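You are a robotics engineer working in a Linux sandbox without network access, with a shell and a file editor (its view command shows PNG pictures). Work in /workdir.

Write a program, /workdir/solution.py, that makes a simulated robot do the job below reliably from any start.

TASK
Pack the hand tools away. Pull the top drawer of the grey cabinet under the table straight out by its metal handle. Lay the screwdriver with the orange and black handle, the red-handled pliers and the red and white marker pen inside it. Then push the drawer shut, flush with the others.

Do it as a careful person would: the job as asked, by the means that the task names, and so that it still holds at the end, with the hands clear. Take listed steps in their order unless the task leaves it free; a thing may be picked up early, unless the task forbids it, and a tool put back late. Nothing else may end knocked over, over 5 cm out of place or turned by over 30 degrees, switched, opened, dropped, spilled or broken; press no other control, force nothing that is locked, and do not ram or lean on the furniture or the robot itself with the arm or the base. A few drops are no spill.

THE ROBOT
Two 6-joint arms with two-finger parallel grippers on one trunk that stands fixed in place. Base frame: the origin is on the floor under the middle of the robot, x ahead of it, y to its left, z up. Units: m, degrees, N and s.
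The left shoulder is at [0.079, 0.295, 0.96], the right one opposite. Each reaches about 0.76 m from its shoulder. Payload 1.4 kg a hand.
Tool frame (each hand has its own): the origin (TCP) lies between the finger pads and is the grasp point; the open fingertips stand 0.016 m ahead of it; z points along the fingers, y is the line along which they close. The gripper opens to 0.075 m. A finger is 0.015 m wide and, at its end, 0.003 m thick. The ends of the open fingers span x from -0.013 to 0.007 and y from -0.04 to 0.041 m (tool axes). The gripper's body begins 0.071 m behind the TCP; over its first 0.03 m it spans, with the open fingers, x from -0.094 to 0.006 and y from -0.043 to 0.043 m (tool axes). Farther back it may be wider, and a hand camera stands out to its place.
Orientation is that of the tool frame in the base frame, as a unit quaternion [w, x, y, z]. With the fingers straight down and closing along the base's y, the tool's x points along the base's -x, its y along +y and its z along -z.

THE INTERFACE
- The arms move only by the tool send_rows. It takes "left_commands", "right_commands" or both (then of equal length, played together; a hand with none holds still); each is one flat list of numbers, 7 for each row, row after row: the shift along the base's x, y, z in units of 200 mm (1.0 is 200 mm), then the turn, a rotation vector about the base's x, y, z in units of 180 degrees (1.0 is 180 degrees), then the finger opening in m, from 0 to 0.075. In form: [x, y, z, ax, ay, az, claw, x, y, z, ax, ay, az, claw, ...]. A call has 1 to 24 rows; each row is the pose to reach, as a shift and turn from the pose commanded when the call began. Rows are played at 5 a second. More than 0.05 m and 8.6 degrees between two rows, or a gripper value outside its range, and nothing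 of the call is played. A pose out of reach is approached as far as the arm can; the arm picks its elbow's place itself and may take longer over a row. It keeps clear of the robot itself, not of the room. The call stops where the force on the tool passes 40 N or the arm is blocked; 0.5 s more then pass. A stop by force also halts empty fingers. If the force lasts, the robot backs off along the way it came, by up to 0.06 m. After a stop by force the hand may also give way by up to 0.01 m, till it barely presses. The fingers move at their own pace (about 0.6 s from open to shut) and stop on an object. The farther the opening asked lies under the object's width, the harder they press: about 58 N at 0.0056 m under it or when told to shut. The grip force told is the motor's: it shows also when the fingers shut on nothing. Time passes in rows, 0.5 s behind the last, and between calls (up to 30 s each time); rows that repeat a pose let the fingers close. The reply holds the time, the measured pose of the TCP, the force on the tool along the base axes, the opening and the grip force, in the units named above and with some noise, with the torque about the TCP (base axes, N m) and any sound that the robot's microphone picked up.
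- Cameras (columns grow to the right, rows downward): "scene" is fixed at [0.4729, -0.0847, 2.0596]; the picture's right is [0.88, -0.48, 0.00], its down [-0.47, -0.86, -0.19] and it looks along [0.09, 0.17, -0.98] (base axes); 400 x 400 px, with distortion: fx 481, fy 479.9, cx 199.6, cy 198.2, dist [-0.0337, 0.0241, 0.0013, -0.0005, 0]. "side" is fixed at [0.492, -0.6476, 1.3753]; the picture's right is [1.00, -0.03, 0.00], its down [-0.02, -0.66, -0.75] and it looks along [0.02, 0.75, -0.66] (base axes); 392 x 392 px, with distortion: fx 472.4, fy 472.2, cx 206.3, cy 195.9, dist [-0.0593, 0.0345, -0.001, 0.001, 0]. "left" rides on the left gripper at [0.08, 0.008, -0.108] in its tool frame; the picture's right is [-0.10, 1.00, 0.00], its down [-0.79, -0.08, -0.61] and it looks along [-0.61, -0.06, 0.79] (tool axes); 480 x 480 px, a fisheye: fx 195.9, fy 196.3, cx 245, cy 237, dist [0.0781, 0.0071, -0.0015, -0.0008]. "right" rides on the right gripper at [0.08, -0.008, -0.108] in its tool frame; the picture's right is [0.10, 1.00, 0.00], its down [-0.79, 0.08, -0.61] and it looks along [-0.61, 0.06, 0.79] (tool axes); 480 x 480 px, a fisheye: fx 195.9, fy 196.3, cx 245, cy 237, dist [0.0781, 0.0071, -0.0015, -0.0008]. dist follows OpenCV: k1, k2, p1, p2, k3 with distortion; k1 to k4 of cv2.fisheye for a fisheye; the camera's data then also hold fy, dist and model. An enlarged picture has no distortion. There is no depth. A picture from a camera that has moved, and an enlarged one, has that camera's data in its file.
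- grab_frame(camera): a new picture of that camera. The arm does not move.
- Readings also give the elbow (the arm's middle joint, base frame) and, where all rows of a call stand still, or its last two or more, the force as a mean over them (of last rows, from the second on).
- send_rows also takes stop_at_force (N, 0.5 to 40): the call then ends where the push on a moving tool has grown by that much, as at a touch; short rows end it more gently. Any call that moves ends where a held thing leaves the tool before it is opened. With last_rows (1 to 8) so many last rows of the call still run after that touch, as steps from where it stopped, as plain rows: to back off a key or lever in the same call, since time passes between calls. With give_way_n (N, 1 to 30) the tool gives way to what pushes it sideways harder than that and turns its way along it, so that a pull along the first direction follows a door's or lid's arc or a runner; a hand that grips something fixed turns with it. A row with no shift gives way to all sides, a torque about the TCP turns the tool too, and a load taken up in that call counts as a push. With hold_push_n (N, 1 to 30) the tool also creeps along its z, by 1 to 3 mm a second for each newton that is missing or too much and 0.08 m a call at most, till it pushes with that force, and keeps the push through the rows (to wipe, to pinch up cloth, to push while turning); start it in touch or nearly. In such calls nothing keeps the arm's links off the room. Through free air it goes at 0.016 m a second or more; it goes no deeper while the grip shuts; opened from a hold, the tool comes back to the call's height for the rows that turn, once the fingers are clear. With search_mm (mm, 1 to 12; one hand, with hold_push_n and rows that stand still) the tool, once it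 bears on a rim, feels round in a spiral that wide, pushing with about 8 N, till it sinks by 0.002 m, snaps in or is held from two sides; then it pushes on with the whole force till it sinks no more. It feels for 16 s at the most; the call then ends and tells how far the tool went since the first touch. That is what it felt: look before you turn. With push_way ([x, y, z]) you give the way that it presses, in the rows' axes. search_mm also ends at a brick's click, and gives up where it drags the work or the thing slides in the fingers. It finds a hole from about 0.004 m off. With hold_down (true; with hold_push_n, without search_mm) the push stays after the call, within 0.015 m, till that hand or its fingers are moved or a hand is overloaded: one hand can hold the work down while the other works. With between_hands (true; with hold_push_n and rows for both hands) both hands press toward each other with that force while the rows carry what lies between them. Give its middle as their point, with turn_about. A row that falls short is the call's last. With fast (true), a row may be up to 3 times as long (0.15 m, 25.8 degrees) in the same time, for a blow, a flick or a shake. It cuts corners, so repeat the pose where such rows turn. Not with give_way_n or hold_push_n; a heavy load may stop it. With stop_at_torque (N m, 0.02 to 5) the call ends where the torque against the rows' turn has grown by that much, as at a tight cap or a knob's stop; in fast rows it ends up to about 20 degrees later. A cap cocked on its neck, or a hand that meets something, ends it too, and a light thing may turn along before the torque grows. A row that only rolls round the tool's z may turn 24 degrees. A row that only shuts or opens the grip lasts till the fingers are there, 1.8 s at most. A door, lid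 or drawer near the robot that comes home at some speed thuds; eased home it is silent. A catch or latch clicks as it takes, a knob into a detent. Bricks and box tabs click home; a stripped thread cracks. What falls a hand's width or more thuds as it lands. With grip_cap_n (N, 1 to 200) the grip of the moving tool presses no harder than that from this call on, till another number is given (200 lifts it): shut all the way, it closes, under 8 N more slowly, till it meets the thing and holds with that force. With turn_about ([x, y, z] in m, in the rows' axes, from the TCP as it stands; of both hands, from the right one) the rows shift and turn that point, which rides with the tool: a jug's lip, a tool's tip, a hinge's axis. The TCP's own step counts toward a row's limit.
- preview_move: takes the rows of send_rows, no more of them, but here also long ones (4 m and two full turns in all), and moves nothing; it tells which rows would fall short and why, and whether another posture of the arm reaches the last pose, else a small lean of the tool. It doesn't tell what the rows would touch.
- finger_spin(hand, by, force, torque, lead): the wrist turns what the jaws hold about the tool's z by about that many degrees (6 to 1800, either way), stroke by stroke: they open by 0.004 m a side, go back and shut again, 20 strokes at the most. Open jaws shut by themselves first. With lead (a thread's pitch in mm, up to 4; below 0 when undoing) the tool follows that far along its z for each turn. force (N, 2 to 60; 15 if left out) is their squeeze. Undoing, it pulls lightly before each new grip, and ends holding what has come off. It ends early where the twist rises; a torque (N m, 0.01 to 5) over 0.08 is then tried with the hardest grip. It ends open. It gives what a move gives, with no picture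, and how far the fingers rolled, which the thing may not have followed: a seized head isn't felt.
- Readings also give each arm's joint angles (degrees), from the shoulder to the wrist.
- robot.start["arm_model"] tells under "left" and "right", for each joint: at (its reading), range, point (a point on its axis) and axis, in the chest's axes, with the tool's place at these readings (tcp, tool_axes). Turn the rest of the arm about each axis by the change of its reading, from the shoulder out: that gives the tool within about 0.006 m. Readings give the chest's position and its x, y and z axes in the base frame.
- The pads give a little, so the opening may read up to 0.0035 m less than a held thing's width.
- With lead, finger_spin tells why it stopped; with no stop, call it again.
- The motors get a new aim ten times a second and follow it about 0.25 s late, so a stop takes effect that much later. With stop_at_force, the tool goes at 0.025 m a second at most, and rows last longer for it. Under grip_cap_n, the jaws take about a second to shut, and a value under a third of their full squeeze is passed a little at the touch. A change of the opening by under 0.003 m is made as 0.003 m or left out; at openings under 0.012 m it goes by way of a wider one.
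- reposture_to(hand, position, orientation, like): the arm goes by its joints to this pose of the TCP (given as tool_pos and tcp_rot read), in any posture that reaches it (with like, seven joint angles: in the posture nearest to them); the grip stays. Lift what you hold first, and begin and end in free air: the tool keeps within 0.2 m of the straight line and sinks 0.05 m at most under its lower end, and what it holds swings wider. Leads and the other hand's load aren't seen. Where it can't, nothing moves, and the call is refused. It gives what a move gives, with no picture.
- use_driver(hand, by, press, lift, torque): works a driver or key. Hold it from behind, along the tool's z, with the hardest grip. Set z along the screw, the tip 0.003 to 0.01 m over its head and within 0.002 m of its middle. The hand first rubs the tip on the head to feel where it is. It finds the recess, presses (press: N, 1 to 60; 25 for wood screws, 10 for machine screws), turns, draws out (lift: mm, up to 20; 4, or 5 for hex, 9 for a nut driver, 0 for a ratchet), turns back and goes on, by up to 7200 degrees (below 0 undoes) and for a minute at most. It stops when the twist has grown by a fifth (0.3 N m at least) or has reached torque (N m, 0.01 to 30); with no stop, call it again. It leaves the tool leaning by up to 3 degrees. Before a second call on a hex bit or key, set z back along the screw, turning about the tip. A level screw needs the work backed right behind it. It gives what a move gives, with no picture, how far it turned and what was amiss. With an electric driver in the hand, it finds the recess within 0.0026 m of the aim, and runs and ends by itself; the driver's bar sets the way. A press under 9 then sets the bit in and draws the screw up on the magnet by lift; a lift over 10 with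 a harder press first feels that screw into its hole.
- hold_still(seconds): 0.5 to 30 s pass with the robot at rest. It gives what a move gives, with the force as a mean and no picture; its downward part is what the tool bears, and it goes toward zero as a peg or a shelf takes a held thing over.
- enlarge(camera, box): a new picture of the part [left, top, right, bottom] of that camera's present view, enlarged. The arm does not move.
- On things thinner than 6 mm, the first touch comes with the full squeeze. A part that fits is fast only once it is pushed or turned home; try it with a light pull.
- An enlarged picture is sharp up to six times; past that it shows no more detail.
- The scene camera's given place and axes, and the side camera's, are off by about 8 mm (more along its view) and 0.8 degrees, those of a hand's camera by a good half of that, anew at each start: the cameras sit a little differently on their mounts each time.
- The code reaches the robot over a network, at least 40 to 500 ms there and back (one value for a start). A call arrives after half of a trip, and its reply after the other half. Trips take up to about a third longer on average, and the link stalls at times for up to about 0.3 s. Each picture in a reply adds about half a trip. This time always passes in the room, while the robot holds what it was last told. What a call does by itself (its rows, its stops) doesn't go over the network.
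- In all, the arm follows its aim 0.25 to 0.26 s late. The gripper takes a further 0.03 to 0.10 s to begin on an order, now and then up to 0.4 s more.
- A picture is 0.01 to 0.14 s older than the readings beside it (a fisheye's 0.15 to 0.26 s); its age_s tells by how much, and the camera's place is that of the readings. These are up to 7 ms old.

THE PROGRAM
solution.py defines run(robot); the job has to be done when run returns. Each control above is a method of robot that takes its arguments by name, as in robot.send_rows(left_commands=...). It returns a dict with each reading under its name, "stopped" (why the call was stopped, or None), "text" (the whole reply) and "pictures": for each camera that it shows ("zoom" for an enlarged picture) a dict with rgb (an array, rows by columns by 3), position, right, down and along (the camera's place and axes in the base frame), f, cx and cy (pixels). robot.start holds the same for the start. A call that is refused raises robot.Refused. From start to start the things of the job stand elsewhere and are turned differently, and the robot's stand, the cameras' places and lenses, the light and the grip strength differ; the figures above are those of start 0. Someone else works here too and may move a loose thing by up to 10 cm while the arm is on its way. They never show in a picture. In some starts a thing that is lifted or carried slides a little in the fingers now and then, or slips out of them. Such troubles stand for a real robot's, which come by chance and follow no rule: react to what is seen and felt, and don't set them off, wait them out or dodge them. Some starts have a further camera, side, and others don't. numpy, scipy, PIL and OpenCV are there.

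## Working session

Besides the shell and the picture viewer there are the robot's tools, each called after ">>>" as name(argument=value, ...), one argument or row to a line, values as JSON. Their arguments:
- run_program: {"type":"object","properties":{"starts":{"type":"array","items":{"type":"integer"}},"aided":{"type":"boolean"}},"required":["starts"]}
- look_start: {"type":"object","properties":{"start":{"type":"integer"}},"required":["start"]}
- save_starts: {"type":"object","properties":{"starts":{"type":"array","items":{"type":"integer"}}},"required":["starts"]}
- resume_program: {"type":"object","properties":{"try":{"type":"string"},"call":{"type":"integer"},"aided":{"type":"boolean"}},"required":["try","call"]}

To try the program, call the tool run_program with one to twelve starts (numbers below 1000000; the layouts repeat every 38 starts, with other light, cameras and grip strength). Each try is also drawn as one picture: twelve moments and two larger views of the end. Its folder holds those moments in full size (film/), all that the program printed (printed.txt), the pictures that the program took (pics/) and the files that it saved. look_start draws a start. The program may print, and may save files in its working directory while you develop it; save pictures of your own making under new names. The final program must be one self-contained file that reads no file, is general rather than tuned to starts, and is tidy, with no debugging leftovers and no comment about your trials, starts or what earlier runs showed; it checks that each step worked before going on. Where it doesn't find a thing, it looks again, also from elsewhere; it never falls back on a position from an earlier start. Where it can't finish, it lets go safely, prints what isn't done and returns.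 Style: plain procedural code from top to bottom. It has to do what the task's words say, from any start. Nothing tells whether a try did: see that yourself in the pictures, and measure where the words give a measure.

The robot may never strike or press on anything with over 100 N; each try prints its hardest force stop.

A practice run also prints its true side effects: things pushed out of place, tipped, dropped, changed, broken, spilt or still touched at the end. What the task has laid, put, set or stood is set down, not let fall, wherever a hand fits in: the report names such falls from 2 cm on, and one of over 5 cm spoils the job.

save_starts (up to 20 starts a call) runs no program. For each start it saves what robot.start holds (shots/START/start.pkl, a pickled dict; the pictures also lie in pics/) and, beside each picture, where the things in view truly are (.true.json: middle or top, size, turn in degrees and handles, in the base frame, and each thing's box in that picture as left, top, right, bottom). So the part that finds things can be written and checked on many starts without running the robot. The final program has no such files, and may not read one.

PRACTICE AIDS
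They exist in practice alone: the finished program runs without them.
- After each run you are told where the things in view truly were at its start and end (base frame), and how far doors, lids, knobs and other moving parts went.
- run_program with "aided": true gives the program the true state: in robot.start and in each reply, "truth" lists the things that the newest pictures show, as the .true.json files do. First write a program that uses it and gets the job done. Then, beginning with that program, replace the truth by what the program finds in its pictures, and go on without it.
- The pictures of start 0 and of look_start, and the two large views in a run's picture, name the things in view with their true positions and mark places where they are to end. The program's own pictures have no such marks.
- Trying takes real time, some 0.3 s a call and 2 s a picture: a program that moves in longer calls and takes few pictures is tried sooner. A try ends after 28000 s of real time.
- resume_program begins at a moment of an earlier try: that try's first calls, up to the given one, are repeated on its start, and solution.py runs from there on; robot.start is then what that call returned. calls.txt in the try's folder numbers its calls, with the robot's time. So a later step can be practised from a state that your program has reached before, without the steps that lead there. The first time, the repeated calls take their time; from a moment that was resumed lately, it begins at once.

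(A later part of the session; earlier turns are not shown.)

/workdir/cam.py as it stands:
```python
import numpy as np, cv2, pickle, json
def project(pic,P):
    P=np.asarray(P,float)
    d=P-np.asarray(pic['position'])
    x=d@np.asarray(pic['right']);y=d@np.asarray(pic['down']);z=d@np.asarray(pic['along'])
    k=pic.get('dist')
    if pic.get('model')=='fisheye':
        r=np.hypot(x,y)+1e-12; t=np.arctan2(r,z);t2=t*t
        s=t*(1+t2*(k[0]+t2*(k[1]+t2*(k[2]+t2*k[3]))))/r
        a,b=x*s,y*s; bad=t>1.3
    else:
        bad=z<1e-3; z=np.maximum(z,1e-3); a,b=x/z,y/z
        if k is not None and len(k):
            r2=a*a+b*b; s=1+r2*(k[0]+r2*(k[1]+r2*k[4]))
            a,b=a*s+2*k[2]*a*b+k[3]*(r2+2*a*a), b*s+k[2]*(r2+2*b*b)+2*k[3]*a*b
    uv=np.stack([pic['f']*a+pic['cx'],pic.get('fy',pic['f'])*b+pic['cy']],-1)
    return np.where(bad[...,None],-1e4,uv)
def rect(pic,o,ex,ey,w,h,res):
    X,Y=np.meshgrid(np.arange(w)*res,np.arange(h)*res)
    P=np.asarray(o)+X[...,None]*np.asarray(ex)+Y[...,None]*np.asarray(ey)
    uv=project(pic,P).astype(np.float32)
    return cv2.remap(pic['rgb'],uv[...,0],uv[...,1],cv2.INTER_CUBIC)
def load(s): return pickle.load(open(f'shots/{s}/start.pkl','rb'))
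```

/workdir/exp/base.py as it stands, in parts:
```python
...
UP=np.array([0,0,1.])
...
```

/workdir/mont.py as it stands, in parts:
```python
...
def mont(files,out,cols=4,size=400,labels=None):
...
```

>>> run_program(
  starts=[0,1,6,19],
  aided=true,
)

```text
start 0: the program ran to its end; ended at 64 s after 40 calls; force stops 0; side effects: none; picture: runs/004_start0/film.png
truly, at the start (base frame, m): top drawer middle [0.621, 0.168, 0.537], slid to 0.0 (shut 0.0, open 0.315); cross screwdriver middle [0.522, 0.294, 0.775], turned 21.0 degrees; pliers middle [0.706, 0.523, 0.768], turned -85.0 degrees; marker pen middle [0.738, 0.085, 0.769], turned -4.0 degrees; parts brush middle [0.594, 0.439, 0.768], turned -37.0 degrees
truly, at the end (base frame, m): top drawer middle [0.621, 0.168, 0.537], slid to 0.0 (shut 0.0, open 0.315); cross screwdriver middle [0.522, 0.294, 0.775], turned 21.0 degrees; pliers middle [0.706, 0.523, 0.768], turned -85.0 degrees; marker pen middle [0.738, 0.085, 0.769], turned -4.0 degrees; cleaning rag middle [0.646, 0.192, 0.623], its own corners [[0.487, 0.183, 0.623], [0.648, 0.036, 0.624], [0.797, 0.198, 0.623], [0.636, 0.345, 0.624]], 100% lying open; second drawer middle [0.621, 0.168, 0.441], slid to 0.0 (shut 0.0, open 0.315); third drawer middle [0.621, 0.168, 0.345], slid to 0.0 (shut 0.0, open 0.315); split tyre middle [0.417, 0.651, 0.767], turned -45.0 degrees; scorched armature middle [0.436, 0.623, 0.768], turned -53.0 degrees; chipped motor magnet middle [0.437, 0.685, 0.768], turned -45.0 degrees; brush holder middle [0.312, 0.801, 0.769], turned -45.0 degrees; parts tray middle [0.456, 0.64, 0.767], turned -45.0 degrees; parts box lid middle [0.27, 0.834, 0.786], turned to 6.8 degrees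 (shut 0.0, open 172.0); motor armature middle [0.465, 0.661, 0.768], turned -25.0 degrees; slot car chassis middle [0.283, 0.828, 0.771], turned -45.0 degrees; body clip middle [0.319, 0.815, 0.769], turned -45.0 degrees
truly, parts that move: top drawer slides from 0 (shut) to 315 (open) mm: 0 at the start, 0 to 0 on the way, 0 at the end; parts box lid turns from 0 (shut) to 172 (open) degrees: 6.8 at the start, 6.8 to 6.8 on the way, 6.8 at the end; parts box latch turns from 0 (shut) to 110 (open) degrees: 13 at the start, 13 to 13 on the way, 13 at the end; second drawer slides from 0 (shut) to 315 (open) mm: 0 at the start, 0 to 0 on the way, 0 at the end; third drawer slides from 0 (shut) to 315 (open) mm: 0 at the start, 0 to 0 on the way, 0 at the end
, 23.4, 90.7, 31.4] None
right t 23.9 pos [ 0.3638 -0.0874  0.5974] err [-3.7786 -2.9786 -4.6   ] aerr [-0.9  1.  -0. ] F [2.4, 1.6, -3.9] gap 0.0749 0.0 q [28.6, 68.1, 0.0, 96.9, 16.5, 90.4, 73.6] None
right t 26.6 pos [ 0.4192 -0.0375  0.6131] err [ 9.1949  4.4949 11.1   ] aerr [ 0.9 -1.9 -0.3] F [0.9, 0.7, 2.6] gap 0.0749 0.1 q [27.6, 67.4, 0.0, 111.1, -29.5, 81.6, 75.1] None
right t 30.7 pos [ 0.4032 -0.0461  0.593 ] err [-6.8051 -4.1051 -9.    ] aerr [-0.8  0.9 -1. ] F [1.8, 0.1, -1.2] gap 0.0749 0.0 q [35.7, 67.3, 0.0, 106.3, -22.1, 85.9, -7.3] None
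right t 33.1 pos [ 0.4913 -0.1092  0.6113] err [10.5843  3.5056  9.3   ] aerr [ 0.4 -1.7 -0.3] F [-2.9, -1.0, 3.2] gap 0.0749 0.0 q [21.9, 67.7, 0.0, 96.6, -14.0, 79.1, -20.2] None
right t 36.1 pos [0.3523 0.024  0.5949] err [-15.2786  -4.7157  -7.1   ] aerr [-0.6  1.3  0.8] F [-0.5, -1.3, -0.2] gap 0.0749 0.0 q [48.0, 67.7, 0.0, 103.8, -20.1, 90.6, 2.2] None
right t 40.3 pos [ 0.4185 -0.0376  0.6061] err [8.4949 4.3949 4.1   ] aerr [ 0.8 -0.  -0.1] F [0.4, 0.6, 0.9] gap 0.0749 0.1 q [41.0, 67.8, 0.0, 113.8, -32.1, 87.6, -93.1] None
right t 42.9 pos [ 0.4361 -0.0156  0.6195] err [-2.1893 -1.8893 -2.5   ] aerr [-0.6  0.1  0.1] F [-0.6, -0.8, 3.9] gap 0.0749 0.1 q [41.4, 78.9, 0.0, 116.5, -69.9, 87.2, -92.4] None
right t 45.3 pos [0.4763 0.0249 0.5921] err [2.6553 3.2553 5.1   ] aerr [ 0.8 -0.7  0.2] F [-1.3, -1.4, 3.6] gap 0.0749 0.0 q [41.8, 86.7, 0.0, 97.6, -60.4, 87.1, -91.8] None
right t 47.4 pos [ 0.4316 -0.0166  0.6068] err [ -6.6893  -2.8893 -15.2   ] aerr [-1.2  1.5 -0.1] F [0.6, 1.1, -3.0] gap 0.0749 0.0 q [41.8, 80.4, 0.0, 115.2, -68.6, 87.4, -91.7] None
right t 51.8 pos [ 0.4382 -0.0155  0.6251] err [-0.0893 -1.7893  3.1   ] aerr [-1.3 -0.2 -0.8] F [-0.5, 0.1, -2.1] gap 0.0749 0.0 q [35.2, 69.9, 0.0, 115.5, -59.3, 83.2, -6.2] None
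right t 56.0 pos [ 0.4442 -0.0111  0.6304] err [5.9107 2.6107 8.4   ] aerr [-0.3 -0.3 -0.7] F [-0.3, 0.4, 2.4] gap 0.0749 0.1 q [27.2, 76.6, 0.0, 112.7, -63.0, 76.3, 79.7] None
right t 58.2 pos [0.4773 0.0244 0.5922] err [3.6553 2.7553 5.2   ] aerr [ 0.7 -0.8 -0.3] F [-2.5, -1.9, 5.3] gap 0.0749 0.0 q [29.3, 87.1, 0.0, 93.6, -55.8, 77.2, 81.2] None
right t 60.6 pos [0.4778 0.0242 0.5902] err [ 0.5 -0.2 -2. ] aerr [-0.   0.2  0.1] F [-0.7, -0.8, 3.7] gap 0.0304 0.0 q [29.2, 87.5, 0.0, 93.1, -55.5, 77.2, 81.2] None
right t 63.0 pos [0.4777 0.0243 0.5901] err [-0.1  0.1 -0.1] aerr [0. 0. 0.] F [0.3, 0.6, 0.8] gap 0.0 44.5 q [29.2, 87.5, 0.0, 93.1, -55.5, 77.2, 81.2] None

start 1: the program ran to its end; ended at 66 s after 40 calls; force stops 0; side effects: none; picture: runs/004_start1/film.png
truly, at the start (base frame, m): top drawer middle [0.585, 0.133, 0.537], slid to 0.0 (shut 0.0, open 0.315); cross screwdriver middle [0.299, 0.315, 0.775], turned -56.0 degrees; pliers middle [0.701, 0.496, 0.768], turned 157.0 degrees; marker pen middle [0.634, 0.09, 0.769], turned 137.0 degrees; parts brush middle [0.558, 0.403, 0.768], turned -37.0 degrees; scorched armature middle [0.401, 0.588, 0.768], turned -53.0 degrees; rear wheelset middle [0.454, 0.59, 0.769], turned -70.0 degrees; parts tray middle [0.42, 0.605, 0.767], turned -45.0 degrees; split tyre middle [0.382, 0.615, 0.767], turned -45.0 degrees; sponge middle [0.7, 0.29, 0.776]; motor armature middle [0.429, 0.626, 0.768], turned -25.0 degrees; chipped motor magnet middle [0.401, 0.649, 0.768], turned -45.0 degrees; cleaning rag middle [0.611, 0.156, 0.623], its own corners [[0.452, 0.148, 0.623], [0.613, 0.001, 0.624], [0.762, 0.162, 0.623], [0.601, 0.309, 0.624]], 100% lying open
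truly, at the end (base frame, m): top drawer middle [0.585, 0.133, 0.537], slid to 0.0 (shut 0.0, open 0.315); cross screwdriver middle [0.299, 0.315, 0.775], turned -56.0 degrees; pliers middle [0.701, 0.496, 0.768], turned 157.0 degrees; marker pen middle [0.634, 0.09, 0.769], turned 137.0 degrees; cleaning rag middle [0.611, 0.156, 0.623], its own corners [[0.452, 0.148, 0.623], [0.613, 0.001, 0.624], [0.762, 0.162, 0.623], [0.601, 0.309, 0.624]], 100% lying open; second drawer middle [0.585, 0.133, 0.441], slid to 0.0 (shut 0.0, open 0.315); split tyre middle [0.382, 0.615, 0.767], turned -45.0 degrees; scorched armature middle [0.401, 0.588, 0.768], turned -53.0 degrees; third drawer middle [0.585, 0.133, 0.345], slid to 0.0 (shut 0.0, open 0.315); brush holder middle [0.277, 0.766, 0.769], turned -45.0 degrees; chipped motor magnet middle [0.401, 0.649, 0.768], turned -45.0 degrees; parts box lid middle [0.235, 0.798, 0.786], turned to 6.8 degrees (shut 0.0, open 172.0); parts tray middle [0.42, 0.605, 0.767], turned -45.0 degrees; body clip middle [0.284, 0.78, 0.769], turned -45.0 degrees; slot car chassis middle [0.248, 0.793, 0.771], turned -45.0 degrees; motor armature middle [0.429, 0.626, 0.768], turned -25.0 degrees
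truly, parts that move: top drawer slides from 0 (shut) to 315 (open) mm: 0 at the start, 0 to 0 on the way, 0 at the end; parts box latch turns from 0 (shut) to 110 (open) degrees: 13 at the start, 13 to 13 on the way, 13 at the end; parts box lid turns from 0 (shut) to 172 (open) degrees: 6.8 at the start, 6.8 to 6.8 on the way, 6.8 at the end; second drawer slides from 0 (shut) to 315 (open) mm: 0 at the start, 0 to 0 on the way, 0 at the end; third drawer slides from 0 (shut) to 315 (open) mm: 0 at the start, 0 to 0 on the way, 0 at the end
2.5, 90.7, 29.7] None
right t 24.4 pos [ 0.3283 -0.123   0.5984] err [-4.2786 -2.5786 -3.6   ] aerr [-0.8  1.   0.1] F [2.1, 1.1, -2.8] gap 0.075 0.2 q [26.2, 63.7, 0.0, 111.1, 6.5, 90.3, 71.0] None
right t 27.1 pos [ 0.3827 -0.0744  0.6098] err [7.6949 3.5949 7.8   ] aerr [ 0.7 -1.2 -0.3] F [0.1, 0.7, 2.5] gap 0.075 0.1 q [24.7, 65.9, 0.0, 122.6, -38.3, 80.1, 72.6] None
right t 31.4 pos [ 0.369  -0.0816  0.5938] err [-6.0051 -3.6051 -8.2   ] aerr [-0.4  1.1 -1. ] F [2.0, 0.2, -3.9] gap 0.075 0.0 q [34.0, 64.4, 0.0, 119.3, -32.2, 84.8, -8.7] None
right t 33.9 pos [ 0.4458 -0.1483  0.6042] err [0.0843 0.4056 2.2   ] aerr [-0.  -0.7  0.2] F [-1.4, -0.3, 0.6] gap 0.075 0.0 q [18.8, 64.3, 0.0, 111.0, -23.2, 77.5, -23.3] None
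right t 36.8 pos [ 0.3294 -0.0104  0.6031] err [-3.1786 -3.1157  1.1   ] aerr [-0.4  0.4  0.5] F [-0.7, -1.5, 0.0] gap 0.075 0.0 q [47.2, 63.2, 0.0, 116.7, -29.4, 90.8, 1.5] None
right t 41.2 pos [ 0.3843 -0.0702  0.6077] err [9.2949 7.7949 5.7   ] aerr [ 0.7  0.1 -0.1] F [1.0, 0.6, 2.7] gap 0.075 0.0 q [40.5, 66.0, 0.0, 125.4, -41.7, 87.3, -93.5] None
right t 44.0 pos [ 0.4015 -0.052   0.6199] err [-1.7893 -2.2893 -2.1   ] aerr [-0.4  0.1  0.3] F [0.9, 0.7, 1.3] gap 0.075 0.0 q [40.4, 80.3, 0.0, 126.8, -81.6, 86.2, -93.0] None
right t 46.3 pos [ 0.44   -0.0129  0.5897] err [1.3553 1.4553 2.7   ] aerr [ 0.4 -0.3  0.2] F [-1.1, -0.9, 3.1] gap 0.075 0.1 q [41.2, 86.1, 0.0, 109.7, -71.2, 86.7, -92.1] None
right t 48.6 pos [ 0.3973 -0.0533  0.6125] err [-5.9893 -3.5893 -9.5   ] aerr [-0.8  1.3 -0.1] F [-1.1, 1.5, -2.6] gap 0.075 0.0 q [40.9, 81.2, 0.0, 126.4, -81.0, 86.6, -92.1] None
right t 52.9 pos [ 0.4013 -0.0508  0.6212] err [-1.9893 -1.0893 -0.8   ] aerr [-1.4 -0.3 -0.5] F [-1.1, -0.8, -3.0] gap 0.075 0.0 q [33.7, 70.1, 0.0, 126.7, -70.6, 81.9, -7.3] None
right t 57.4 pos [ 0.41   -0.0453  0.6296] err [6.7107 4.4107 7.6   ] aerr [-0.2 -0.6 -0.7] F [0.2, 0.6, 2.1] gap 0.075 0.0 q [24.4, 77.0, 0.0, 122.8, -73.5, 74.1, 77.9] None
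right t 59.8 pos [ 0.44   -0.0167  0.5919] err [ 1.3553 -2.3447  4.9   ] aerr [ 0.5 -0.6  0.1] F [-1.1, -0.2, 2.6] gap 0.075 0.0 q [26.3, 85.5, 0.0, 106.7, -66.6, 74.6, 79.1] None
right t 62.8 pos [ 0.4402 -0.0164  0.5907] err [ 0.2  0.3 -1.2] aerr [-0.2  0.2 -0. ] F [-0.8, -1.3, 3.3] gap 0.03 0.0 q [26.3, 85.5, 0.0, 106.4, -66.0, 74.6, 79.1] None
right t 65.3 pos [ 0.4401 -0.0164  0.5901] err [-0.1  0.  -0.6] aerr [ 0.1  0.2 -0.1] F [-0.6, -0.2, 1.7] gap 0.0 40.6 q [26.3, 85.6, 0.0, 106.4, -66.0, 74.8, 79.3] None

start 6: the program ran to its end; ended at 49 s after 40 calls; force stops 0; side effects: none; picture: runs/004_start6/film.png
truly, at the start (base frame, m): top drawer middle [0.656, 0.062, 0.537], slid to 0.0 (shut 0.0, open 0.315); cross screwdriver middle [0.402, 0.327, 0.775], turned 30.0 degrees; pliers middle [0.707, 0.38, 0.768], turned 110.0 degrees; marker pen middle [0.602, 0.014, 0.769], turned -139.0 degrees; parts brush middle [0.629, 0.332, 0.768], turned -37.0 degrees; scorched armature middle [0.472, 0.517, 0.768], turned -53.0 degrees; split tyre middle [0.453, 0.544, 0.767], turned -45.0 degrees; rear wheelset middle [0.525, 0.519, 0.769], turned -70.0 degrees; parts tray middle [0.491, 0.534, 0.767], turned -45.0 degrees; motor armature middle [0.5, 0.555, 0.768], turned -25.0 degrees
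truly, at the end (base frame, m): top drawer middle [0.656, 0.062, 0.537], slid to 0.0 (shut 0.0, open 0.315); cross screwdriver middle [0.402, 0.327, 0.775], turned 30.0 degrees; pliers middle [0.707, 0.38, 0.768], turned 110.0 degrees; marker pen middle [0.602, 0.014, 0.769], turned -139.0 degrees; cleaning rag middle [0.682, 0.085, 0.623], its own corners [[0.523, 0.077, 0.623], [0.684, -0.07, 0.624], [0.833, 0.091, 0.623], [0.672, 0.238, 0.624]], 100% lying open; second drawer middle [0.656, 0.062, 0.441], slid to 0.0 (shut 0.0, open 0.315); motor armature middle [0.332, 0.678, 0.765], turned -150.0 degrees; brush holder middle [0.348, 0.695, 0.769], turned -45.0 degrees; parts box middle [0.306, 0.726, 0.77], turned -45.0 degrees; third drawer middle [0.656, 0.062, 0.345], slid to 0.0 (shut 0.0, open 0.315); body clip middle [0.355, 0.709, 0.769], turned -45.0 degrees; split tyre middle [0.453, 0.544, 0.767], turned -45.0 degrees; scorched armature middle [0.472, 0.517, 0.768], turned -53.0 degrees; chipped motor magnet middle [0.472, 0.578, 0.768], turned -45.0 degrees; parts tray middle [0.491, 0.534, 0.767], turned -45.0 degrees; motor armature middle [0.5, 0.555, 0.768], turned -25.0 degrees
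truly, parts that move: top drawer slides from 0 (shut) to 315 (open) mm: 0 at the start, 0 to 0 on the way, 0 at the end; throttle plunger slides from 0 (shut) to 13 (open) mm: -0 at the start, -0 to -0 on the way, -0 at the end; gauss meter button slides from 0 (shut) to 3 (open) mm: -0 at the start, -0 to -0 on the way, -0 at the end; parts box latch turns from 0 (shut) to 110 (open) degrees: 13 at the start, 13 to 13 on the way, 13 at the end; parts box lid turns from 0 (shut) to 172 (open) degrees: 6.8 at the start, 6.8 to 6.8 on the way, 6.8 at the end; second drawer slides from 0 (shut) to 315 (open) mm: 0 at the start, 0 to 0 on the way, 0 at the end; third drawer slides from 0 (shut) to 315 (open) mm: 0 at the start, 0 to 0 on the way, 0 at the end
 15.7] None
right t 19.6 pos [ 0.3933 -0.1927  0.5951] err [-9.2786 -2.2786 -6.9   ] aerr [-0.2  1.6  0.1] F [1.7, 1.3, -3.4] gap 0.075 0.1 q [11.8, 68.0, 0.0, 98.8, 14.9, 89.9, 56.7] None
right t 21.4 pos [ 0.4565 -0.1462  0.6122] err [11.4949  1.7949 10.2   ] aerr [ 0.6 -1.9 -0.2] F [0.0, 0.2, 2.3] gap 0.075 0.1 q [9.7, 67.3, 0.0, 109.9, -24.5, 73.0, 58.8] None
right t 24.9 pos [ 0.4344 -0.1522  0.5903] err [-10.6051  -4.2051 -11.7   ] aerr [-0.8  1.1 -1.1] F [2.6, 0.2, -2.8] gap 0.075 0.1 q [19.0, 66.3, 0.0, 111.2, -23.9, 78.2, -22.1] None
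right t 26.6 pos [ 0.5223 -0.2165  0.6119] err [6.5843 2.2056 9.9   ] aerr [-0.2 -1.6 -0.3] F [-3.4, -0.7, 2.8] gap 0.075 0.1 q [7.0, 68.0, 0.0, 94.4, -8.5, 72.6, -34.0] None
right t 28.7 pos [ 0.3954 -0.0823  0.5926] err [-7.1786 -5.0157 -9.4   ] aerr [-0.1  1.5  0.8] F [2.4, 0.0, -3.6] gap 0.075 0.1 q [31.1, 65.7, 0.0, 113.1, -26.6, 82.1, -12.4] None
right t 32.2 pos [ 0.4528 -0.1418  0.611 ] err [7.7949 6.1949 9.    ] aerr [ 1.  -0.4  0.3] F [0.1, 1.8, 1.6] gap 0.075 0.1 q [22.9, 65.6, 0.0, 120.9, -35.4, 78.4, -109.3] None
right t 34.1 pos [ 0.4699 -0.1206  0.6195] err [-3.3893 -0.8893 -2.5   ] aerr [-0.6  0.5  0.3] F [-1.1, 0.4, 2.1] gap 0.075 0.0 q [22.0, 78.5, 0.0, 122.3, -72.6, 71.3, -104.3] None
right t 35.5 pos [ 0.5114 -0.0838  0.5918] err [2.7553 0.5553 4.8   ] aerr [ 0.8 -0.6 -0.1] F [-0.8, -1.2, 3.0] gap 0.075 0.0 q [24.9, 85.7, 0.0, 105.3, -65.3, 73.5, -101.3] None
right t 37.0 pos [ 0.4671 -0.1219  0.6099] err [ -6.1893  -2.1893 -12.1   ] aerr [-0.6  1.5 -0.4] F [0.1, 1.7, -3.7] gap 0.075 0.1 q [22.1, 80.0, 0.0, 121.4, -72.6, 71.8, -103.3] None
right t 40.5 pos [ 0.4709 -0.1188  0.6216] err [-2.3893  0.9107 -0.4   ] aerr [-1.  -0.1 -0.3] F [-1.3, -0.8, -2.2] gap 0.075 0.1 q [17.7, 69.7, 0.0, 118.9, -60.0, 68.8, -17.1] None
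right t 44.0 pos [ 0.48   -0.1185  0.6299] err [6.7107 1.2107 7.9   ] aerr [-0.9 -0.3 -0.7] F [0.6, 0.6, 0.0] gap 0.075 0.0 q [9.1, 75.5, 0.0, 112.4, -57.1, 62.3, 67.2] None
right t 45.5 pos [ 0.5109 -0.0847  0.5909] err [ 2.2553 -0.3447  3.9   ] aerr [ 0.7 -0.8  0.1] F [-2.1, -1.9, 3.6] gap 0.075 0.0 q [12.7, 86.4, 0.0, 95.3, -53.1, 63.7, 70.4] None
right t 47.2 pos [ 0.5106 -0.0848  0.5905] err [-0.3 -0.1 -0.4] aerr [-0.1  0.1  0. ] F [-1.6, -0.6, 2.1] gap 0.0304 0.1 q [12.7, 86.4, 0.0, 95.3, -53.0, 63.8, 70.4] None
right t 48.9 pos [ 0.5094 -0.0849  0.5895] err [-1.2 -0.1 -1. ] aerr [-0.1  0.4  0. ] F [-0.8, -0.3, 1.1] gap 0.0 36.7 q [12.7, 86.4, 0.0, 95.3, -52.6, 63.7, 70.4] None

start 19: the program ran to its end; ended at 53 s after 40 calls; force stops 0; side effects: none; picture: runs/004_start19/film.png
truly, at the start (base frame, m): top drawer middle [0.621, 0.168, 0.537], slid to 0.0 (shut 0.0, open 0.315); cross screwdriver middle [0.394, 0.428, 0.775], turned -50.0 degrees; pliers middle [0.692, 0.522, 0.768], turned -180.0 degrees; marker pen middle [0.6, 0.053, 0.769], turned -98.0 degrees; parts brush middle [0.594, 0.439, 0.768], turned -37.0 degrees
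truly, at the end (base frame, m): top drawer middle [0.621, 0.168, 0.537], slid to 0.0 (shut 0.0, open 0.315); cross screwdriver middle [0.394, 0.428, 0.775], turned -50.0 degrees; pliers middle [0.692, 0.522, 0.768], turned -180.0 degrees; marker pen middle [0.6, 0.053, 0.769], turned -98.0 degrees; cleaning rag middle [0.646, 0.192, 0.623], its own corners [[0.487, 0.183, 0.623], [0.648, 0.036, 0.624], [0.797, 0.198, 0.623], [0.636, 0.345, 0.624]], 100% lying open; second drawer middle [0.621, 0.168, 0.441], slid to 0.0 (shut 0.0, open 0.315); third drawer middle [0.621, 0.168, 0.345], slid to 0.0 (shut 0.0, open 0.315); scorched armature middle [0.436, 0.623, 0.768], turned -53.0 degrees; parts box latch middle [0.244, 0.81, 0.782], turned to 13.0 degrees (shut 0.0, open 110.0); motor armature middle [0.29, 0.793, 0.774], turned -107.0 degrees; motor armature middle [0.296, 0.784, 0.765], turned -150.0 degrees; motor armature middle [0.287, 0.787, 0.765], turned -120.0 degrees; motor magnet middle [0.266, 0.799, 0.765], turned -61.0 degrees; motor magnet middle [0.279, 0.804, 0.772], turned -51.0 degrees; motor magnet middle [0.272, 0.806, 0.772], turned -141.0 degrees; motor armature middle [0.3, 0.795, 0.769], turned -56.0 degrees
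truly, parts that move: top drawer slides from 0 (shut) to 315 (open) mm: 0 at the start, 0 to 0 on the way, 0 at the end; parts box latch turns from 0 (shut) to 110 (open) degrees: 13 at the start, 13 to 13 on the way, 13 at the end; second drawer slides from 0 (shut) to 315 (open) mm: 0 at the start, 0 to 0 on the way, 0 at the end; third drawer slides from 0 (shut) to 315 (open) mm: 0 at the start, 0 to 0 on the way, 0 at the end
, 91.0, 31.9] None
right t 20.2 pos [ 0.3642 -0.0883  0.597 ] err [-3.3786 -3.8786 -5.    ] aerr [-0.8  0.6  0.2] F [1.2, 1.2, -3.2] gap 0.0749 0.1 q [28.5, 67.9, 0.0, 97.5, 15.5, 90.3, 73.2] None
right t 22.3 pos [ 0.4185 -0.0369  0.6134] err [ 8.4949  5.0949 11.4   ] aerr [ 0.9 -1.4 -0.5] F [-0.9, 1.1, 1.7] gap 0.0749 0.0 q [27.7, 67.3, 0.0, 110.9, -28.8, 81.5, 75.4] None
right t 26.0 pos [ 0.4048 -0.0455  0.5938] err [-5.2051 -3.5051 -8.2   ] aerr [-0.6  0.6 -0.9] F [1.4, -0.1, -0.5] gap 0.0749 0.0 q [35.6, 67.3, 0.0, 106.3, -22.4, 85.9, -7.5] None
right t 27.9 pos [ 0.484  -0.1108  0.6081] err [3.2843 1.9056 6.1   ] aerr [-0.  -1.3  0. ] F [-1.7, -0.6, 1.8] gap 0.0749 0.1 q [22.0, 67.6, 0.0, 98.0, -14.8, 79.2, -20.3] None
right t 30.1 pos [0.3663 0.0308 0.6017] err [-1.2786  2.0843 -0.3   ] aerr [0.9 0.4 0.8] F [-2.4, -2.9, 3.1] gap 0.0749 0.1 q [47.0, 67.4, 0.0, 102.0, -19.7, 89.8, 1.5] None
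right t 33.8 pos [ 0.4104 -0.0431  0.6021] err [ 0.3949 -1.1051  0.1   ] aerr [-0.1 -1.  -0.8] F [0.1, 0.1, 0.9] gap 0.0749 0.2 q [41.9, 68.5, 0.0, 115.5, -34.7, 89.5, -92.4] None
right t 35.9 pos [ 0.437  -0.0159  0.6199] err [-1.2893 -2.1893 -2.1   ] aerr [-0.1 -0.1  0.1] F [-0.2, 0.4, 2.1] gap 0.0749 0.1 q [41.3, 79.0, 0.0, 116.5, -70.3, 86.9, -92.4] None
right t 37.5 pos [0.4767 0.0229 0.5915] err [3.0553 1.2553 4.5   ] aerr [ 0.6 -0.9  0.3] F [-0.9, -2.1, 2.9] gap 0.0749 0.1 q [41.6, 86.8, 0.0, 97.7, -60.3, 87.0, -92.2] None
right t 39.2 pos [ 0.4317 -0.0179  0.6087] err [ -6.5893  -4.1893 -13.3   ] aerr [-1.2  1.7 -0.2] F [1.0, 0.3, -4.1] gap 0.0749 0.1 q [41.6, 80.0, 0.0, 115.8, -68.7, 87.3, -91.6] None
right t 42.9 pos [ 0.4364 -0.0136  0.6229] err [-1.8893  0.1107  0.9   ] aerr [-1.2 -0.1 -0.4] F [-0.7, -0.5, -2.5] gap 0.0749 0.1 q [35.4, 70.3, 0.0, 115.2, -59.4, 83.0, -6.1] None
right t 46.6 pos [ 0.444  -0.0093  0.6304] err [5.7107 4.4107 8.4   ] aerr [-0.5 -0.4 -0.9] F [-0.5, 0.3, 2.2] gap 0.0749 0.0 q [27.6, 76.5, 0.0, 112.7, -63.0, 76.9, 79.8] None
right t 48.3 pos [0.4756 0.0215 0.5907] err [ 1.9553 -0.1447  3.7   ] aerr [ 0.6 -0.5 -0.1] F [-0.8, -2.1, 3.3] gap 0.0749 0.1 q [28.9, 87.2, 0.0, 93.9, -55.8, 76.7, 80.9] None
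right t 50.4 pos [0.475  0.0208 0.5883] err [-0.6 -0.7 -2.4] aerr [ 0.   0.4 -0. ] F [-1.4, -1.5, 2.6] gap 0.0304 0.0 q [28.9, 87.5, 0.0, 93.7, -55.6, 76.7, 81.0] None
right t 52.2 pos [0.4751 0.0207 0.5883] err [ 0.1 -0.1  0. ] aerr [ 0.  -0.1 -0.1] F [-1.1, -0.7, 2.4] gap 0.0 35.8 q [28.9, 87.5, 0.0, 93.7, -55.6, 76.7, 81.0] None
```

```bash
cd /workdir; cat > grid.py <<'E'
from cam import *; from mont import mont
import sys,time
from scipy.spatial.transform import Rotation as Ro
from scipy.optimize import least_squares
from scipy.ndimage import map_coordinates
np.set_printoptions(precision=4,suppress=True,linewidth=200)
out=np.array([-1,-1,0])/2**.5; lat=np.array([1,-1,0])/2**.5;UP=np.array([0,0,1.])
def pose(h,r):
    q=list(r[h+'_tcp_rot'])
    return np.array(r[h+'_tool_pos']),Ro.from_quat(q[1:]+q[:1]).as_matrix()
def model(w=0.118,top=0.048,pitch=0.096,n=6):
    P=[];T=[]
    for k in range(n+1):
        for v in np.linspace(-w+.01,w-.01,14): P.append([0,v,top-pitch*k]);T.append([0,1,0])
    for v in (-w,w):
        for k in range(n):
            for f in np.linspace(.12,.88,6): P.append([0,v,top-pitch*(k+f)]);T.append([0,0,1])
    return np.array(P),np.array(T,float)
def sample(im,uv):
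    return map_coordinates(im,[uv[...,1],uv[...,0]],order=1,mode='constant')
def ridge(pic):
    g=np.log(cv2.GaussianBlur(pic['rgb'].astype(np.float32).mean(2),(0,0),0.8)+12)
    return g
def profiles(pic,g,P,T,offs):
    u=project(pic,P);t=project(pic,P+0.002*T)-u;t/=np.linalg.norm(t,axis=1)[:,None]+1e-9
    n=t[:,::-1]*[1,-1]
    def at(o): return np.mean([sample(g,u[:,None]+o[None,:,None]*n[:,None]+k*t[:,None]) for k in (-2,-1,0,1,2)],0)
    return u,n,np.clip(np.minimum(at(offs-2.5),at(offs+2.5))-at(offs),0,0.08)
def fit(pic,tcp,O,A,mod=None,free=False):
    P0,T0=mod or model(); P=O+P0@A.T; T=T0@A.T
    g=ridge(pic)
    def tf(x,P): return Ro.from_rotvec(x[:3]).apply(P-tcp)+tcp+x[3:6]
    x=np.zeros(6); rng=np.random.default_rng(0)
    sig=np.array([.05,.05,.05,.012,.012,.008])
    from scipy.ndimage import maximum_filter1d,gaussian_filter1d
    for scale,blur in ((1,7),(0.6,4),(0.3,2.5),(0.15,1.5)):
        offs=np.arange(-50,50.1,0.5)
        u,n,prof=profiles(pic,g,tf(x,P),T,offs)
        prof=gaussian_filter1d(maximum_filter1d(prof,int(blur*3),axis=1),blur*1.5,axis=1)
        J=np.stack([((project(pic,tf(x+1e-4*e,P))-u)*n).sum(1)/1e-4 for e in np.eye(6)],1)
        J[np.abs(J).max(1)>1e5]=0
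        m=np.zeros(6);C=np.diag((sig*scale)**2)
        for it in range(5):
            D=rng.multivariate_normal(m,C,3000)
            idx=np.clip(np.rint((D@J.T+50)*2).astype(int),0,200)
            sc=prof[np.arange(len(P)),idx].sum(1)-0.04*(((x+D)/sig)**2).sum(1)
            top=D[np.argsort(-sc)[:60]];m=top.mean(0);C=np.cov(top.T)
        x=x+top[0]
    for it in range(3):
        offs=np.arange(-3,3.01,0.125)
        u,n,prof=profiles(pic,g,tf(x,P),T,offs)
        w=prof**2; ok=prof.max(1)>0.02
        d=(w*offs).sum(1)/(w.sum(1)+1e-9); tgt=u+d[:,None]*n
        f=lambda x:np.r_[((project(pic,tf(x,P))-tgt)*n).sum(1)[ok],0.3*x/sig]
        x=least_squares(f,x,loss='soft_l1',f_scale=0.3).x
    res=f(x)[:-6]
    ext=None
    if free:
        f2=lambda y:np.r_[((project(pic,tf(y,O+model(y[6])[0]@A.T+np.outer(np.arange(len(P))<14,UP)*y[7]))-tgt)*n).sum(1)[ok],0.3*y[:6]/sig]
        ext=least_squares(f2,np.r_[x,0.118,0],loss='soft_l1',f_scale=0.3).x[6:]
    return x,(np.abs(res)<0.7).sum(),np.median(np.abs(res)),project(pic,tf(x,P)),ok,ext
if __name__=='__main__':
  A=np.array([out,lat,UP]).T
  for s in sys.argv[1:]:
    d=f'runs/004_start{s}';H=pickle.load(open(d+'/H.pkl','rb'));ims=[]
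    for k in range(17):
        r=pickle.load(open(f'{d}/r{k:02d}.pkl','rb'));pic=r['pictures']['right'];p,R=pose('right',r['read'])
        t=time.time();x,n,med,uv,ok,ext=fit(pic,p,H-0.04*out,A,free=True)
        print(s,k,'rot cab',np.degrees(-x[:3]@A).round(1),'tool',np.degrees(-x[:3]@R).round(1),'pos cab',(-x[3:]@A*1000).round(1),'tool',(-x[3:]@R*1000).round(1),n,round(med,2),ext)
        im=(255*(pic['rgb'][...,::-1]/255.)**0.7).astype(np.uint8).copy()
        for u,o in zip(uv,ok): cv2.circle(im,tuple(np.rint(u).astype(int).tolist()),1,(0,255,0) if o else (0,0,255),-1)
        ims.append(im)
    mont([ims[i] for i in (0,1,3,5,6,7,10,11,12,14,15,16)],f'v/g{s}.png',4,400)
E
python3 grid.py 0 19
```

```text
0 0 rot cab [-1.  -1.5 -4.7] tool [-0.2  1.4  4.8] pos cab [3.8 0.8 3.1] tool [ 3.2 -0.9 -3.7] 107 0.23 [0.1177 0.0018]
0 1 rot cab [-0.8 -2.6 -5.3] tool [-0.8  2.5  5.4] pos cab [-6.3  5.1  4.3] tool [-6.3 -5.  -4.3] 64 0.55 [ 0.1168 -0.0021]
0 2 rot cab [-0.4 -1.1 -5. ] tool [-1.1  0.5  4.9] pos cab [10.5  7.3  1.1] tool [12.6  2.2 -0.9] 110 0.14 [ 0.1168 -0.0011]
0 3 rot cab [-0.1 -1.4 -4.6] tool [-1.4 -0.1  4.7] pos cab [12.2 12.3  0.8] tool [12.2 12.2 -0.8] 123 0.18 [ 0.1164 -0.0016]
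0 4 rot cab [-0.3 -0.6 -5.1] tool [0.2 0.7 5.1] pos cab [0.8 2.6 1.4] tool [-1.2 -2.5 -1.4] 116 0.18 [ 0.1171 -0.0011]
0 5 rot cab [ 0.1 -0.4 -5.2] tool [0.4 0.  5.2] pos cab [1.1 5.4 0.8] tool [-5.4 -1.1 -0.8] 112 0.2 [ 0.1161 -0.0017]
0 6 rot cab [-2.6 -0.6 -4.3] tool [ 0.7 -0.1  5. ] pos cab [1.9 6.4 2.9] tool [-6.4 -0.  -3.3] 116 0.19 [ 0.1158 -0.002 ]
0 7 rot cab [-2.7 -1.3 -3.8] tool [-0.5  1.3  4.7] pos cab [5.7 5.9 0.1] tool [ 4.8 -6.  -2.8] 114 0.16 [0.1175 0.0009]
0 8 rot cab [-3.4 -0.8 -3.5] tool [-1.   0.9  4.7] pos cab [5.9 4.9 0.5] tool [ 4.8 -4.9 -3.4] 114 0.22 [ 0.1167 -0.0005]
0 9 rot cab [-2.2 -1.3 -4.4] tool [0.2 1.2 4.9] pos cab [ 6.1  3.1 -1.7] tool [ 6.2 -3.  -1.5] 132 0.15 [ 0.1171 -0.0006]
0 10 rot cab [-2.4 -1.6 -3.5] tool [-1.6 -0.3  4.3] pos cab [10.9 10.5 -4.2] tool [10.6 11.5 -2. ] 124 0.15 [ 0.117  -0.0017]
0 11 rot cab [-3.9 -1.6 -2.3] tool [-1.6 -0.4  4.4] pos cab [ 8.3 12.3 -8.2] tool [12.2 11.6 -2. ] 129 0.13 [ 0.1169 -0.0015]
0 12 rot cab [-3.9 -1.7 -2.2] tool [-1.7 -0.3  4.5] pos cab [ 7.3 12.2 -8.6] tool [12.2 11.2 -1.3] 123 0.15 [ 0.1164 -0.0016]
0 13 rot cab [-3.8 -1.7 -2.2] tool [-1.7 -0.5  4.4] pos cab [ 8.5 11.4 -8.9] tool [11.4 12.2 -1.5] 124 0.16 [ 0.1169 -0.0013]
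0 14 rot cab [-4.  -1.3 -2.4] tool [-0.4  1.4  4.6] pos cab [ 5.7  1.6 -2.6] tool [ 5.5 -1.6 -3.1] 125 0.17 [ 0.1169 -0.0006]
0 15 rot cab [-4.  -0.6 -3. ] tool [ 0.7 -0.2  5. ] pos cab [2.7 6.4 2.4] tool [-6.5  0.5 -3.5] 126 0.19 [ 0.1159 -0.0017]
0 16 rot cab [-4.  -0.9 -3.2] tool [ 0.9 -0.4  5.1] pos cab [1.6 9.6 2.5] tool [-9.6  1.2 -2.7] 115 0.22 [ 0.1154 -0.002 ]
19 0 rot cab [-0.1  1.   0.7] tool [-0.2 -1.  -0.6] pos cab [6.7 1.7 9.7] tool [  4.9  -1.7 -10.8] 101 0.28 [ 0.1176 -0.    ]
19 1 rot cab [ 1.5 -2.6 -1.2] tool [1.5 2.5 1.3] pos cab [-30.7 -18.5   0.6] tool [-30.7  18.6  -0.5] 63 0.61 [0.1169 0.0025]
19 2 rot cab [-0.6  1.1  0.7] tool [ 0.3 -1.2 -0.7] pos cab [ 3.6 10.4  6.6] tool [10.  -4.8 -6.5] 103 0.26 [ 0.1182 -0.0018]
19 3 rot cab [-0.8  1.6  0.2] tool [ 1.6 -0.8 -0.2] pos cab [3.6 8.3 6.9] tool [ 8.3  3.6 -6.9] 112 0.18 [ 0.1173 -0.0017]
19 4 rot cab [-0.1  1.3  0.1] tool [-1.  -0.8 -0.1] pos cab [ 6.5 -1.8  6.5] tool [ 5.9 -3.4 -6.5] 111 0.24 [ 0.117  -0.0011]
19 5 rot cab [-0.1  1.4 -0.1] tool [-1.4  0.1  0.1] pos cab [ 5.  -5.4  7.4] tool [ 5.4 -5.1 -7.3] 111 0.2 [ 0.1165 -0.0014]
19 6 rot cab [0.3 1.2 0.7] tool [-1.2  0.2 -0.7] pos cab [10.3 -4.7 10.5] tool [  4.5  -3.3 -14.4] 119 0.17 [ 0.1173 -0.0009]
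19 7 rot cab [0.1 1.3 0.2] tool [-0.1 -1.3 -0.2] pos cab [11.   2.3  6.1] tool [  6.6  -2.5 -10.7] 118 0.17 [ 0.1173 -0.0005]
19 8 rot cab [0.3 1.5 0.7] tool [-0.1 -1.5 -0.7] pos cab [10.4  4.5  8.2] tool [  4.8  -4.6 -12.4] 117 0.21 [ 0.1164 -0.0007]
19 9 rot cab [0.1 1.1 0.4] tool [-0.1 -1.1 -0.5] pos cab [11.5  1.7  5. ] tool [  7.4  -1.4 -10.1] 123 0.16 [ 0.1172 -0.0007]
19 10 rot cab [-0.4  1.4  1.5] tool [ 1.4 -1.1 -1.1] pos cab [6.  7.1 9.6] tool [  7.3   0.2 -11.2] 123 0.18 [ 0.1172 -0.0017]
19 11 rot cab [0.1 1.4 1.9] tool [ 1.4 -1.5 -1.2] pos cab [9.5 6.7 9.8] tool [  6.7  -2.6 -13.4] 121 0.16 [ 0.1166 -0.0016]
19 12 rot cab [0.2 1.3 1.6] tool [ 1.3 -1.3 -1.1] pos cab [9.5 8.9 9.3] tool [  8.9  -2.3 -13.1] 111 0.18 [ 0.1174 -0.0013]
19 13 rot cab [0.  1.3 1.9] tool [ 1.3 -1.5 -1.1] pos cab [9.5 8.5 9.3] tool [  8.5  -1.8 -13.1] 123 0.14 [ 0.117  -0.0013]
19 14 rot cab [0.5 1.1 1.2] tool [-0.7 -1.1 -1.1] pos cab [12.9  2.   5.2] tool [  3.3  -2.1 -13.5] 117 0.17 [ 0.1171 -0.0004]
19 15 rot cab [0.6 1.1 1. ] tool [-1.1  0.5 -1. ] pos cab [13.7 -5.7  9.4] tool [  5.4  -0.2 -16.7] 126 0.19 [ 0.1163 -0.0013]
19 16 rot cab [0.5 1.  0.7] tool [-1.   0.3 -0.8] pos cab [13.3 -2.7  8.7] tool [  2.7  -0.3 -15.9] 108 0.23 [ 0.1154 -0.0017]
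```

View /workdir/v/g19.png

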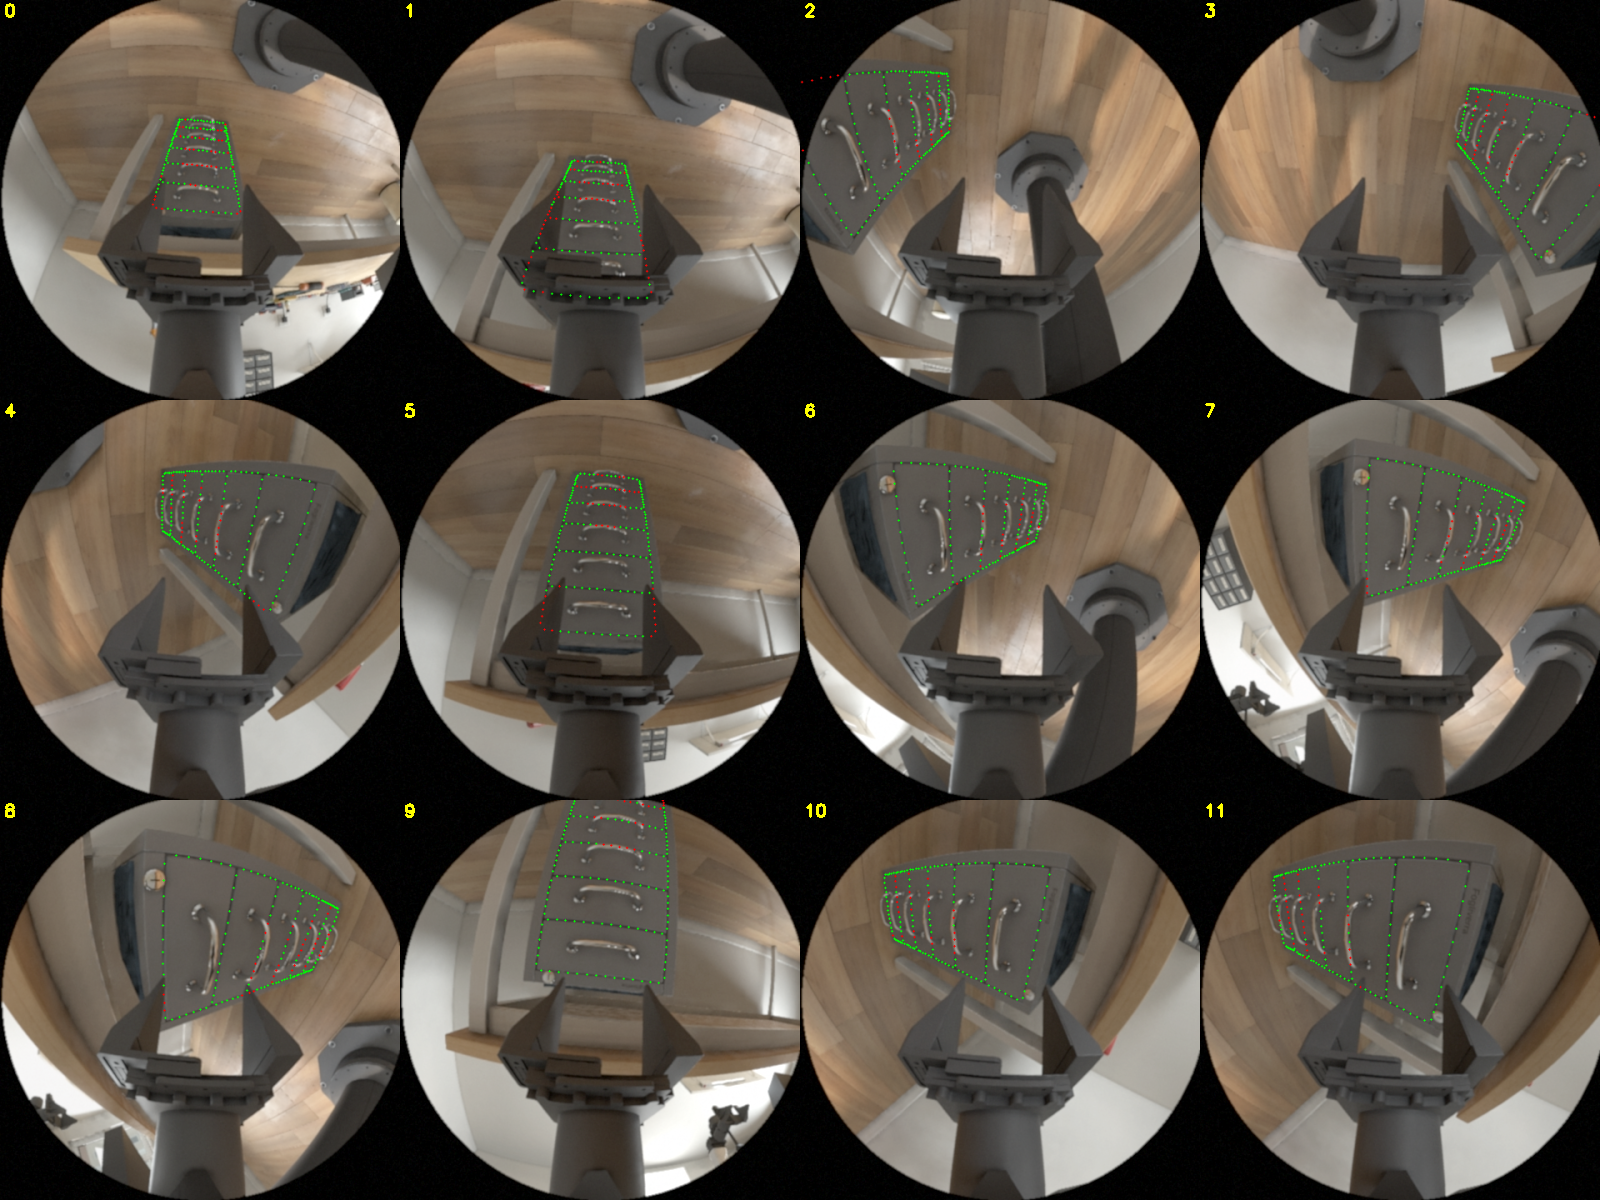

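```bash
cd /workdir; cat > t3.py <<'E'
from grid import *; from kin import fk
A=np.array([out,lat,UP]).T
ALL={}
for s in (0,1,6,19):
    d=f'runs/004_start{s}';H=pickle.load(open(d+'/H.pkl','rb'));D=[]
    m=load(s)['arm_model']['right']
    for k in range(17):
        r=pickle.load(open(f'{d}/r{k:02d}.pkl','rb'));pic=r['pictures']['right'];p,R=pose('right',r['read'])
        x,n,med,uv,ok,ext=fit(pic,p,H-0.04*out,A,mod=model(0.117))
        if n>95: D.append((r['read']['right_joint angles'],p,R,x,pic))
    ALL[s]=(H,D)
    def f(y):
        res=[]
        for q,p,R,x,pic in D:
            dq=np.insert(y[:6],2,0);p0,R0,_,_=fk(m,q);p1,R1,_,_=fk(m,q+dq)
            E=R1@R0.T
            c=pic['position']; cpred=p1+(p-p0)+E@(c-p)+R1@y[6:9]/1000
            Rp=Ro.from_rotvec(R1@np.radians(y[9:12]))*Ro.from_matrix(E)
            Rm=Ro.from_rotvec(-x[:3]); cm=Rm.apply(c-p-x[3:])+p
            res+=list((cpred-cm)*1000)+list(np.degrees((Rp*Rm.inv()).as_rotvec())*5)
        return np.r_[res,y[:6]/2,y[6:9]/4,y[9:12]/0.4]
    o=least_squares(f,np.zeros(12));r=o.fun[:-12].reshape(-1,6)
    print(s,len(D),'dq',o.x[:6].round(2),'cam',o.x[6:9].round(1),o.x[9:].round(2),'rms',(np.sqrt((r**2).mean(0))/[1,1,1,5,5,5]).round(2))
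    for q,p,R,x,pic in D[::4]:
        print('    tcp err',((fk(m,q+np.insert(o.x[:6],2,0))[0]-fk(m,q)[0])@A*1000).round(1))
pickle.dump(ALL,open('v/all.pkl','wb'))
ims=[]
for s in (0,6):
  H,D=ALL[s]
  for i in (0,-5,-3,-1):
    q,p,R,x,pic=D[i]
    Rm=Ro.from_rotvec(-x[:3]);pic=dict(pic);pic['position']=Rm.apply(pic['position']-p-x[3:])+p
    for k in ('right','down','along'): pic[k]=Rm.apply(pic[k])
    im=rect(pic,H-0.1*lat-0.1*out,lat,out,400,400,0.0005)[...,::-1]
    im=(255*(im/255.)**0.7).astype(np.uint8).copy()
    im[200,::4]=im[120,::4]=im[::4,200]=(0,255,0); ims.append(im); print((pic['position']-H)@A)
mont(ims,'v/a.png',4,400)
E
python3 t3.py
```

```text
0 16 dq [-1.3   0.34 -0.83  1.86 -0.55  3.52] cam [-0.2  2.2 -1.3] [-0.31 -0.07  0.1 ] rms [1.7  1.72 1.29 0.31 0.38 0.28]
    tcp err [4.4 3.6 0.8]
    tcp err [1.5 5.9 0.4]
    tcp err [ 2.6  5.7 -2.3]
    tcp err [ 4.   8.7 -8.6]
1 14 dq [-0.93 -0.38 -0.32  1.9   0.08 -1.96] cam [4.3 1.5 6.2] [ 0.1  -0.25 -0.11] rms [1.03 1.61 1.27 0.23 0.33 0.36]
    tcp err [3.  6.1 3.5]
    tcp err [3.7 7.3 0.6]
    tcp err [ 0.6  7.  -1.9]
    tcp err [ 2.3  7.1 -3.5]
6 13 dq [ 0.34 -0.72 -0.41  2.63  1.77 -1.37] cam [-3.2 -0.5 -2.5] [-0.29 -0.39 -0.02] rms [1.07 1.6  1.19 0.12 0.16 0.19]
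    tcp err [2.6 1.8 5.7]
    tcp err [3.7 1.1 3.3]
    tcp err [-0.9  2.6 -0.9]
    tcp err [-1.2  2.5 -2.5]
19 16 dq [-0.59 -0.17  1.17 -1.9  -1.11 -1.  ] cam [ 4.3 -0.1 -8.5] [ 0.31 -0.13 -0.04] rms [1.53 1.44 1.33 0.21 0.24 0.37]
    tcp err [-0.2  1.5 -2.8]
    tcp err [ 0.9  0.6 -0.7]
    tcp err [0.7 2.2 0.3]
    tcp err [1.7 1.4 4.3]
[0.2904 0.0036 0.2975]
[0.1395 0.0902 0.094 ]
[0.2394 0.0031 0.0714]
[ 0.1353 -0.0693  0.1022]
[0.186  0.0768 0.1662]
[0.1338 0.0805 0.1116]
[0.2357 0.0067 0.0758]
[ 0.1427 -0.0725  0.0918]
```

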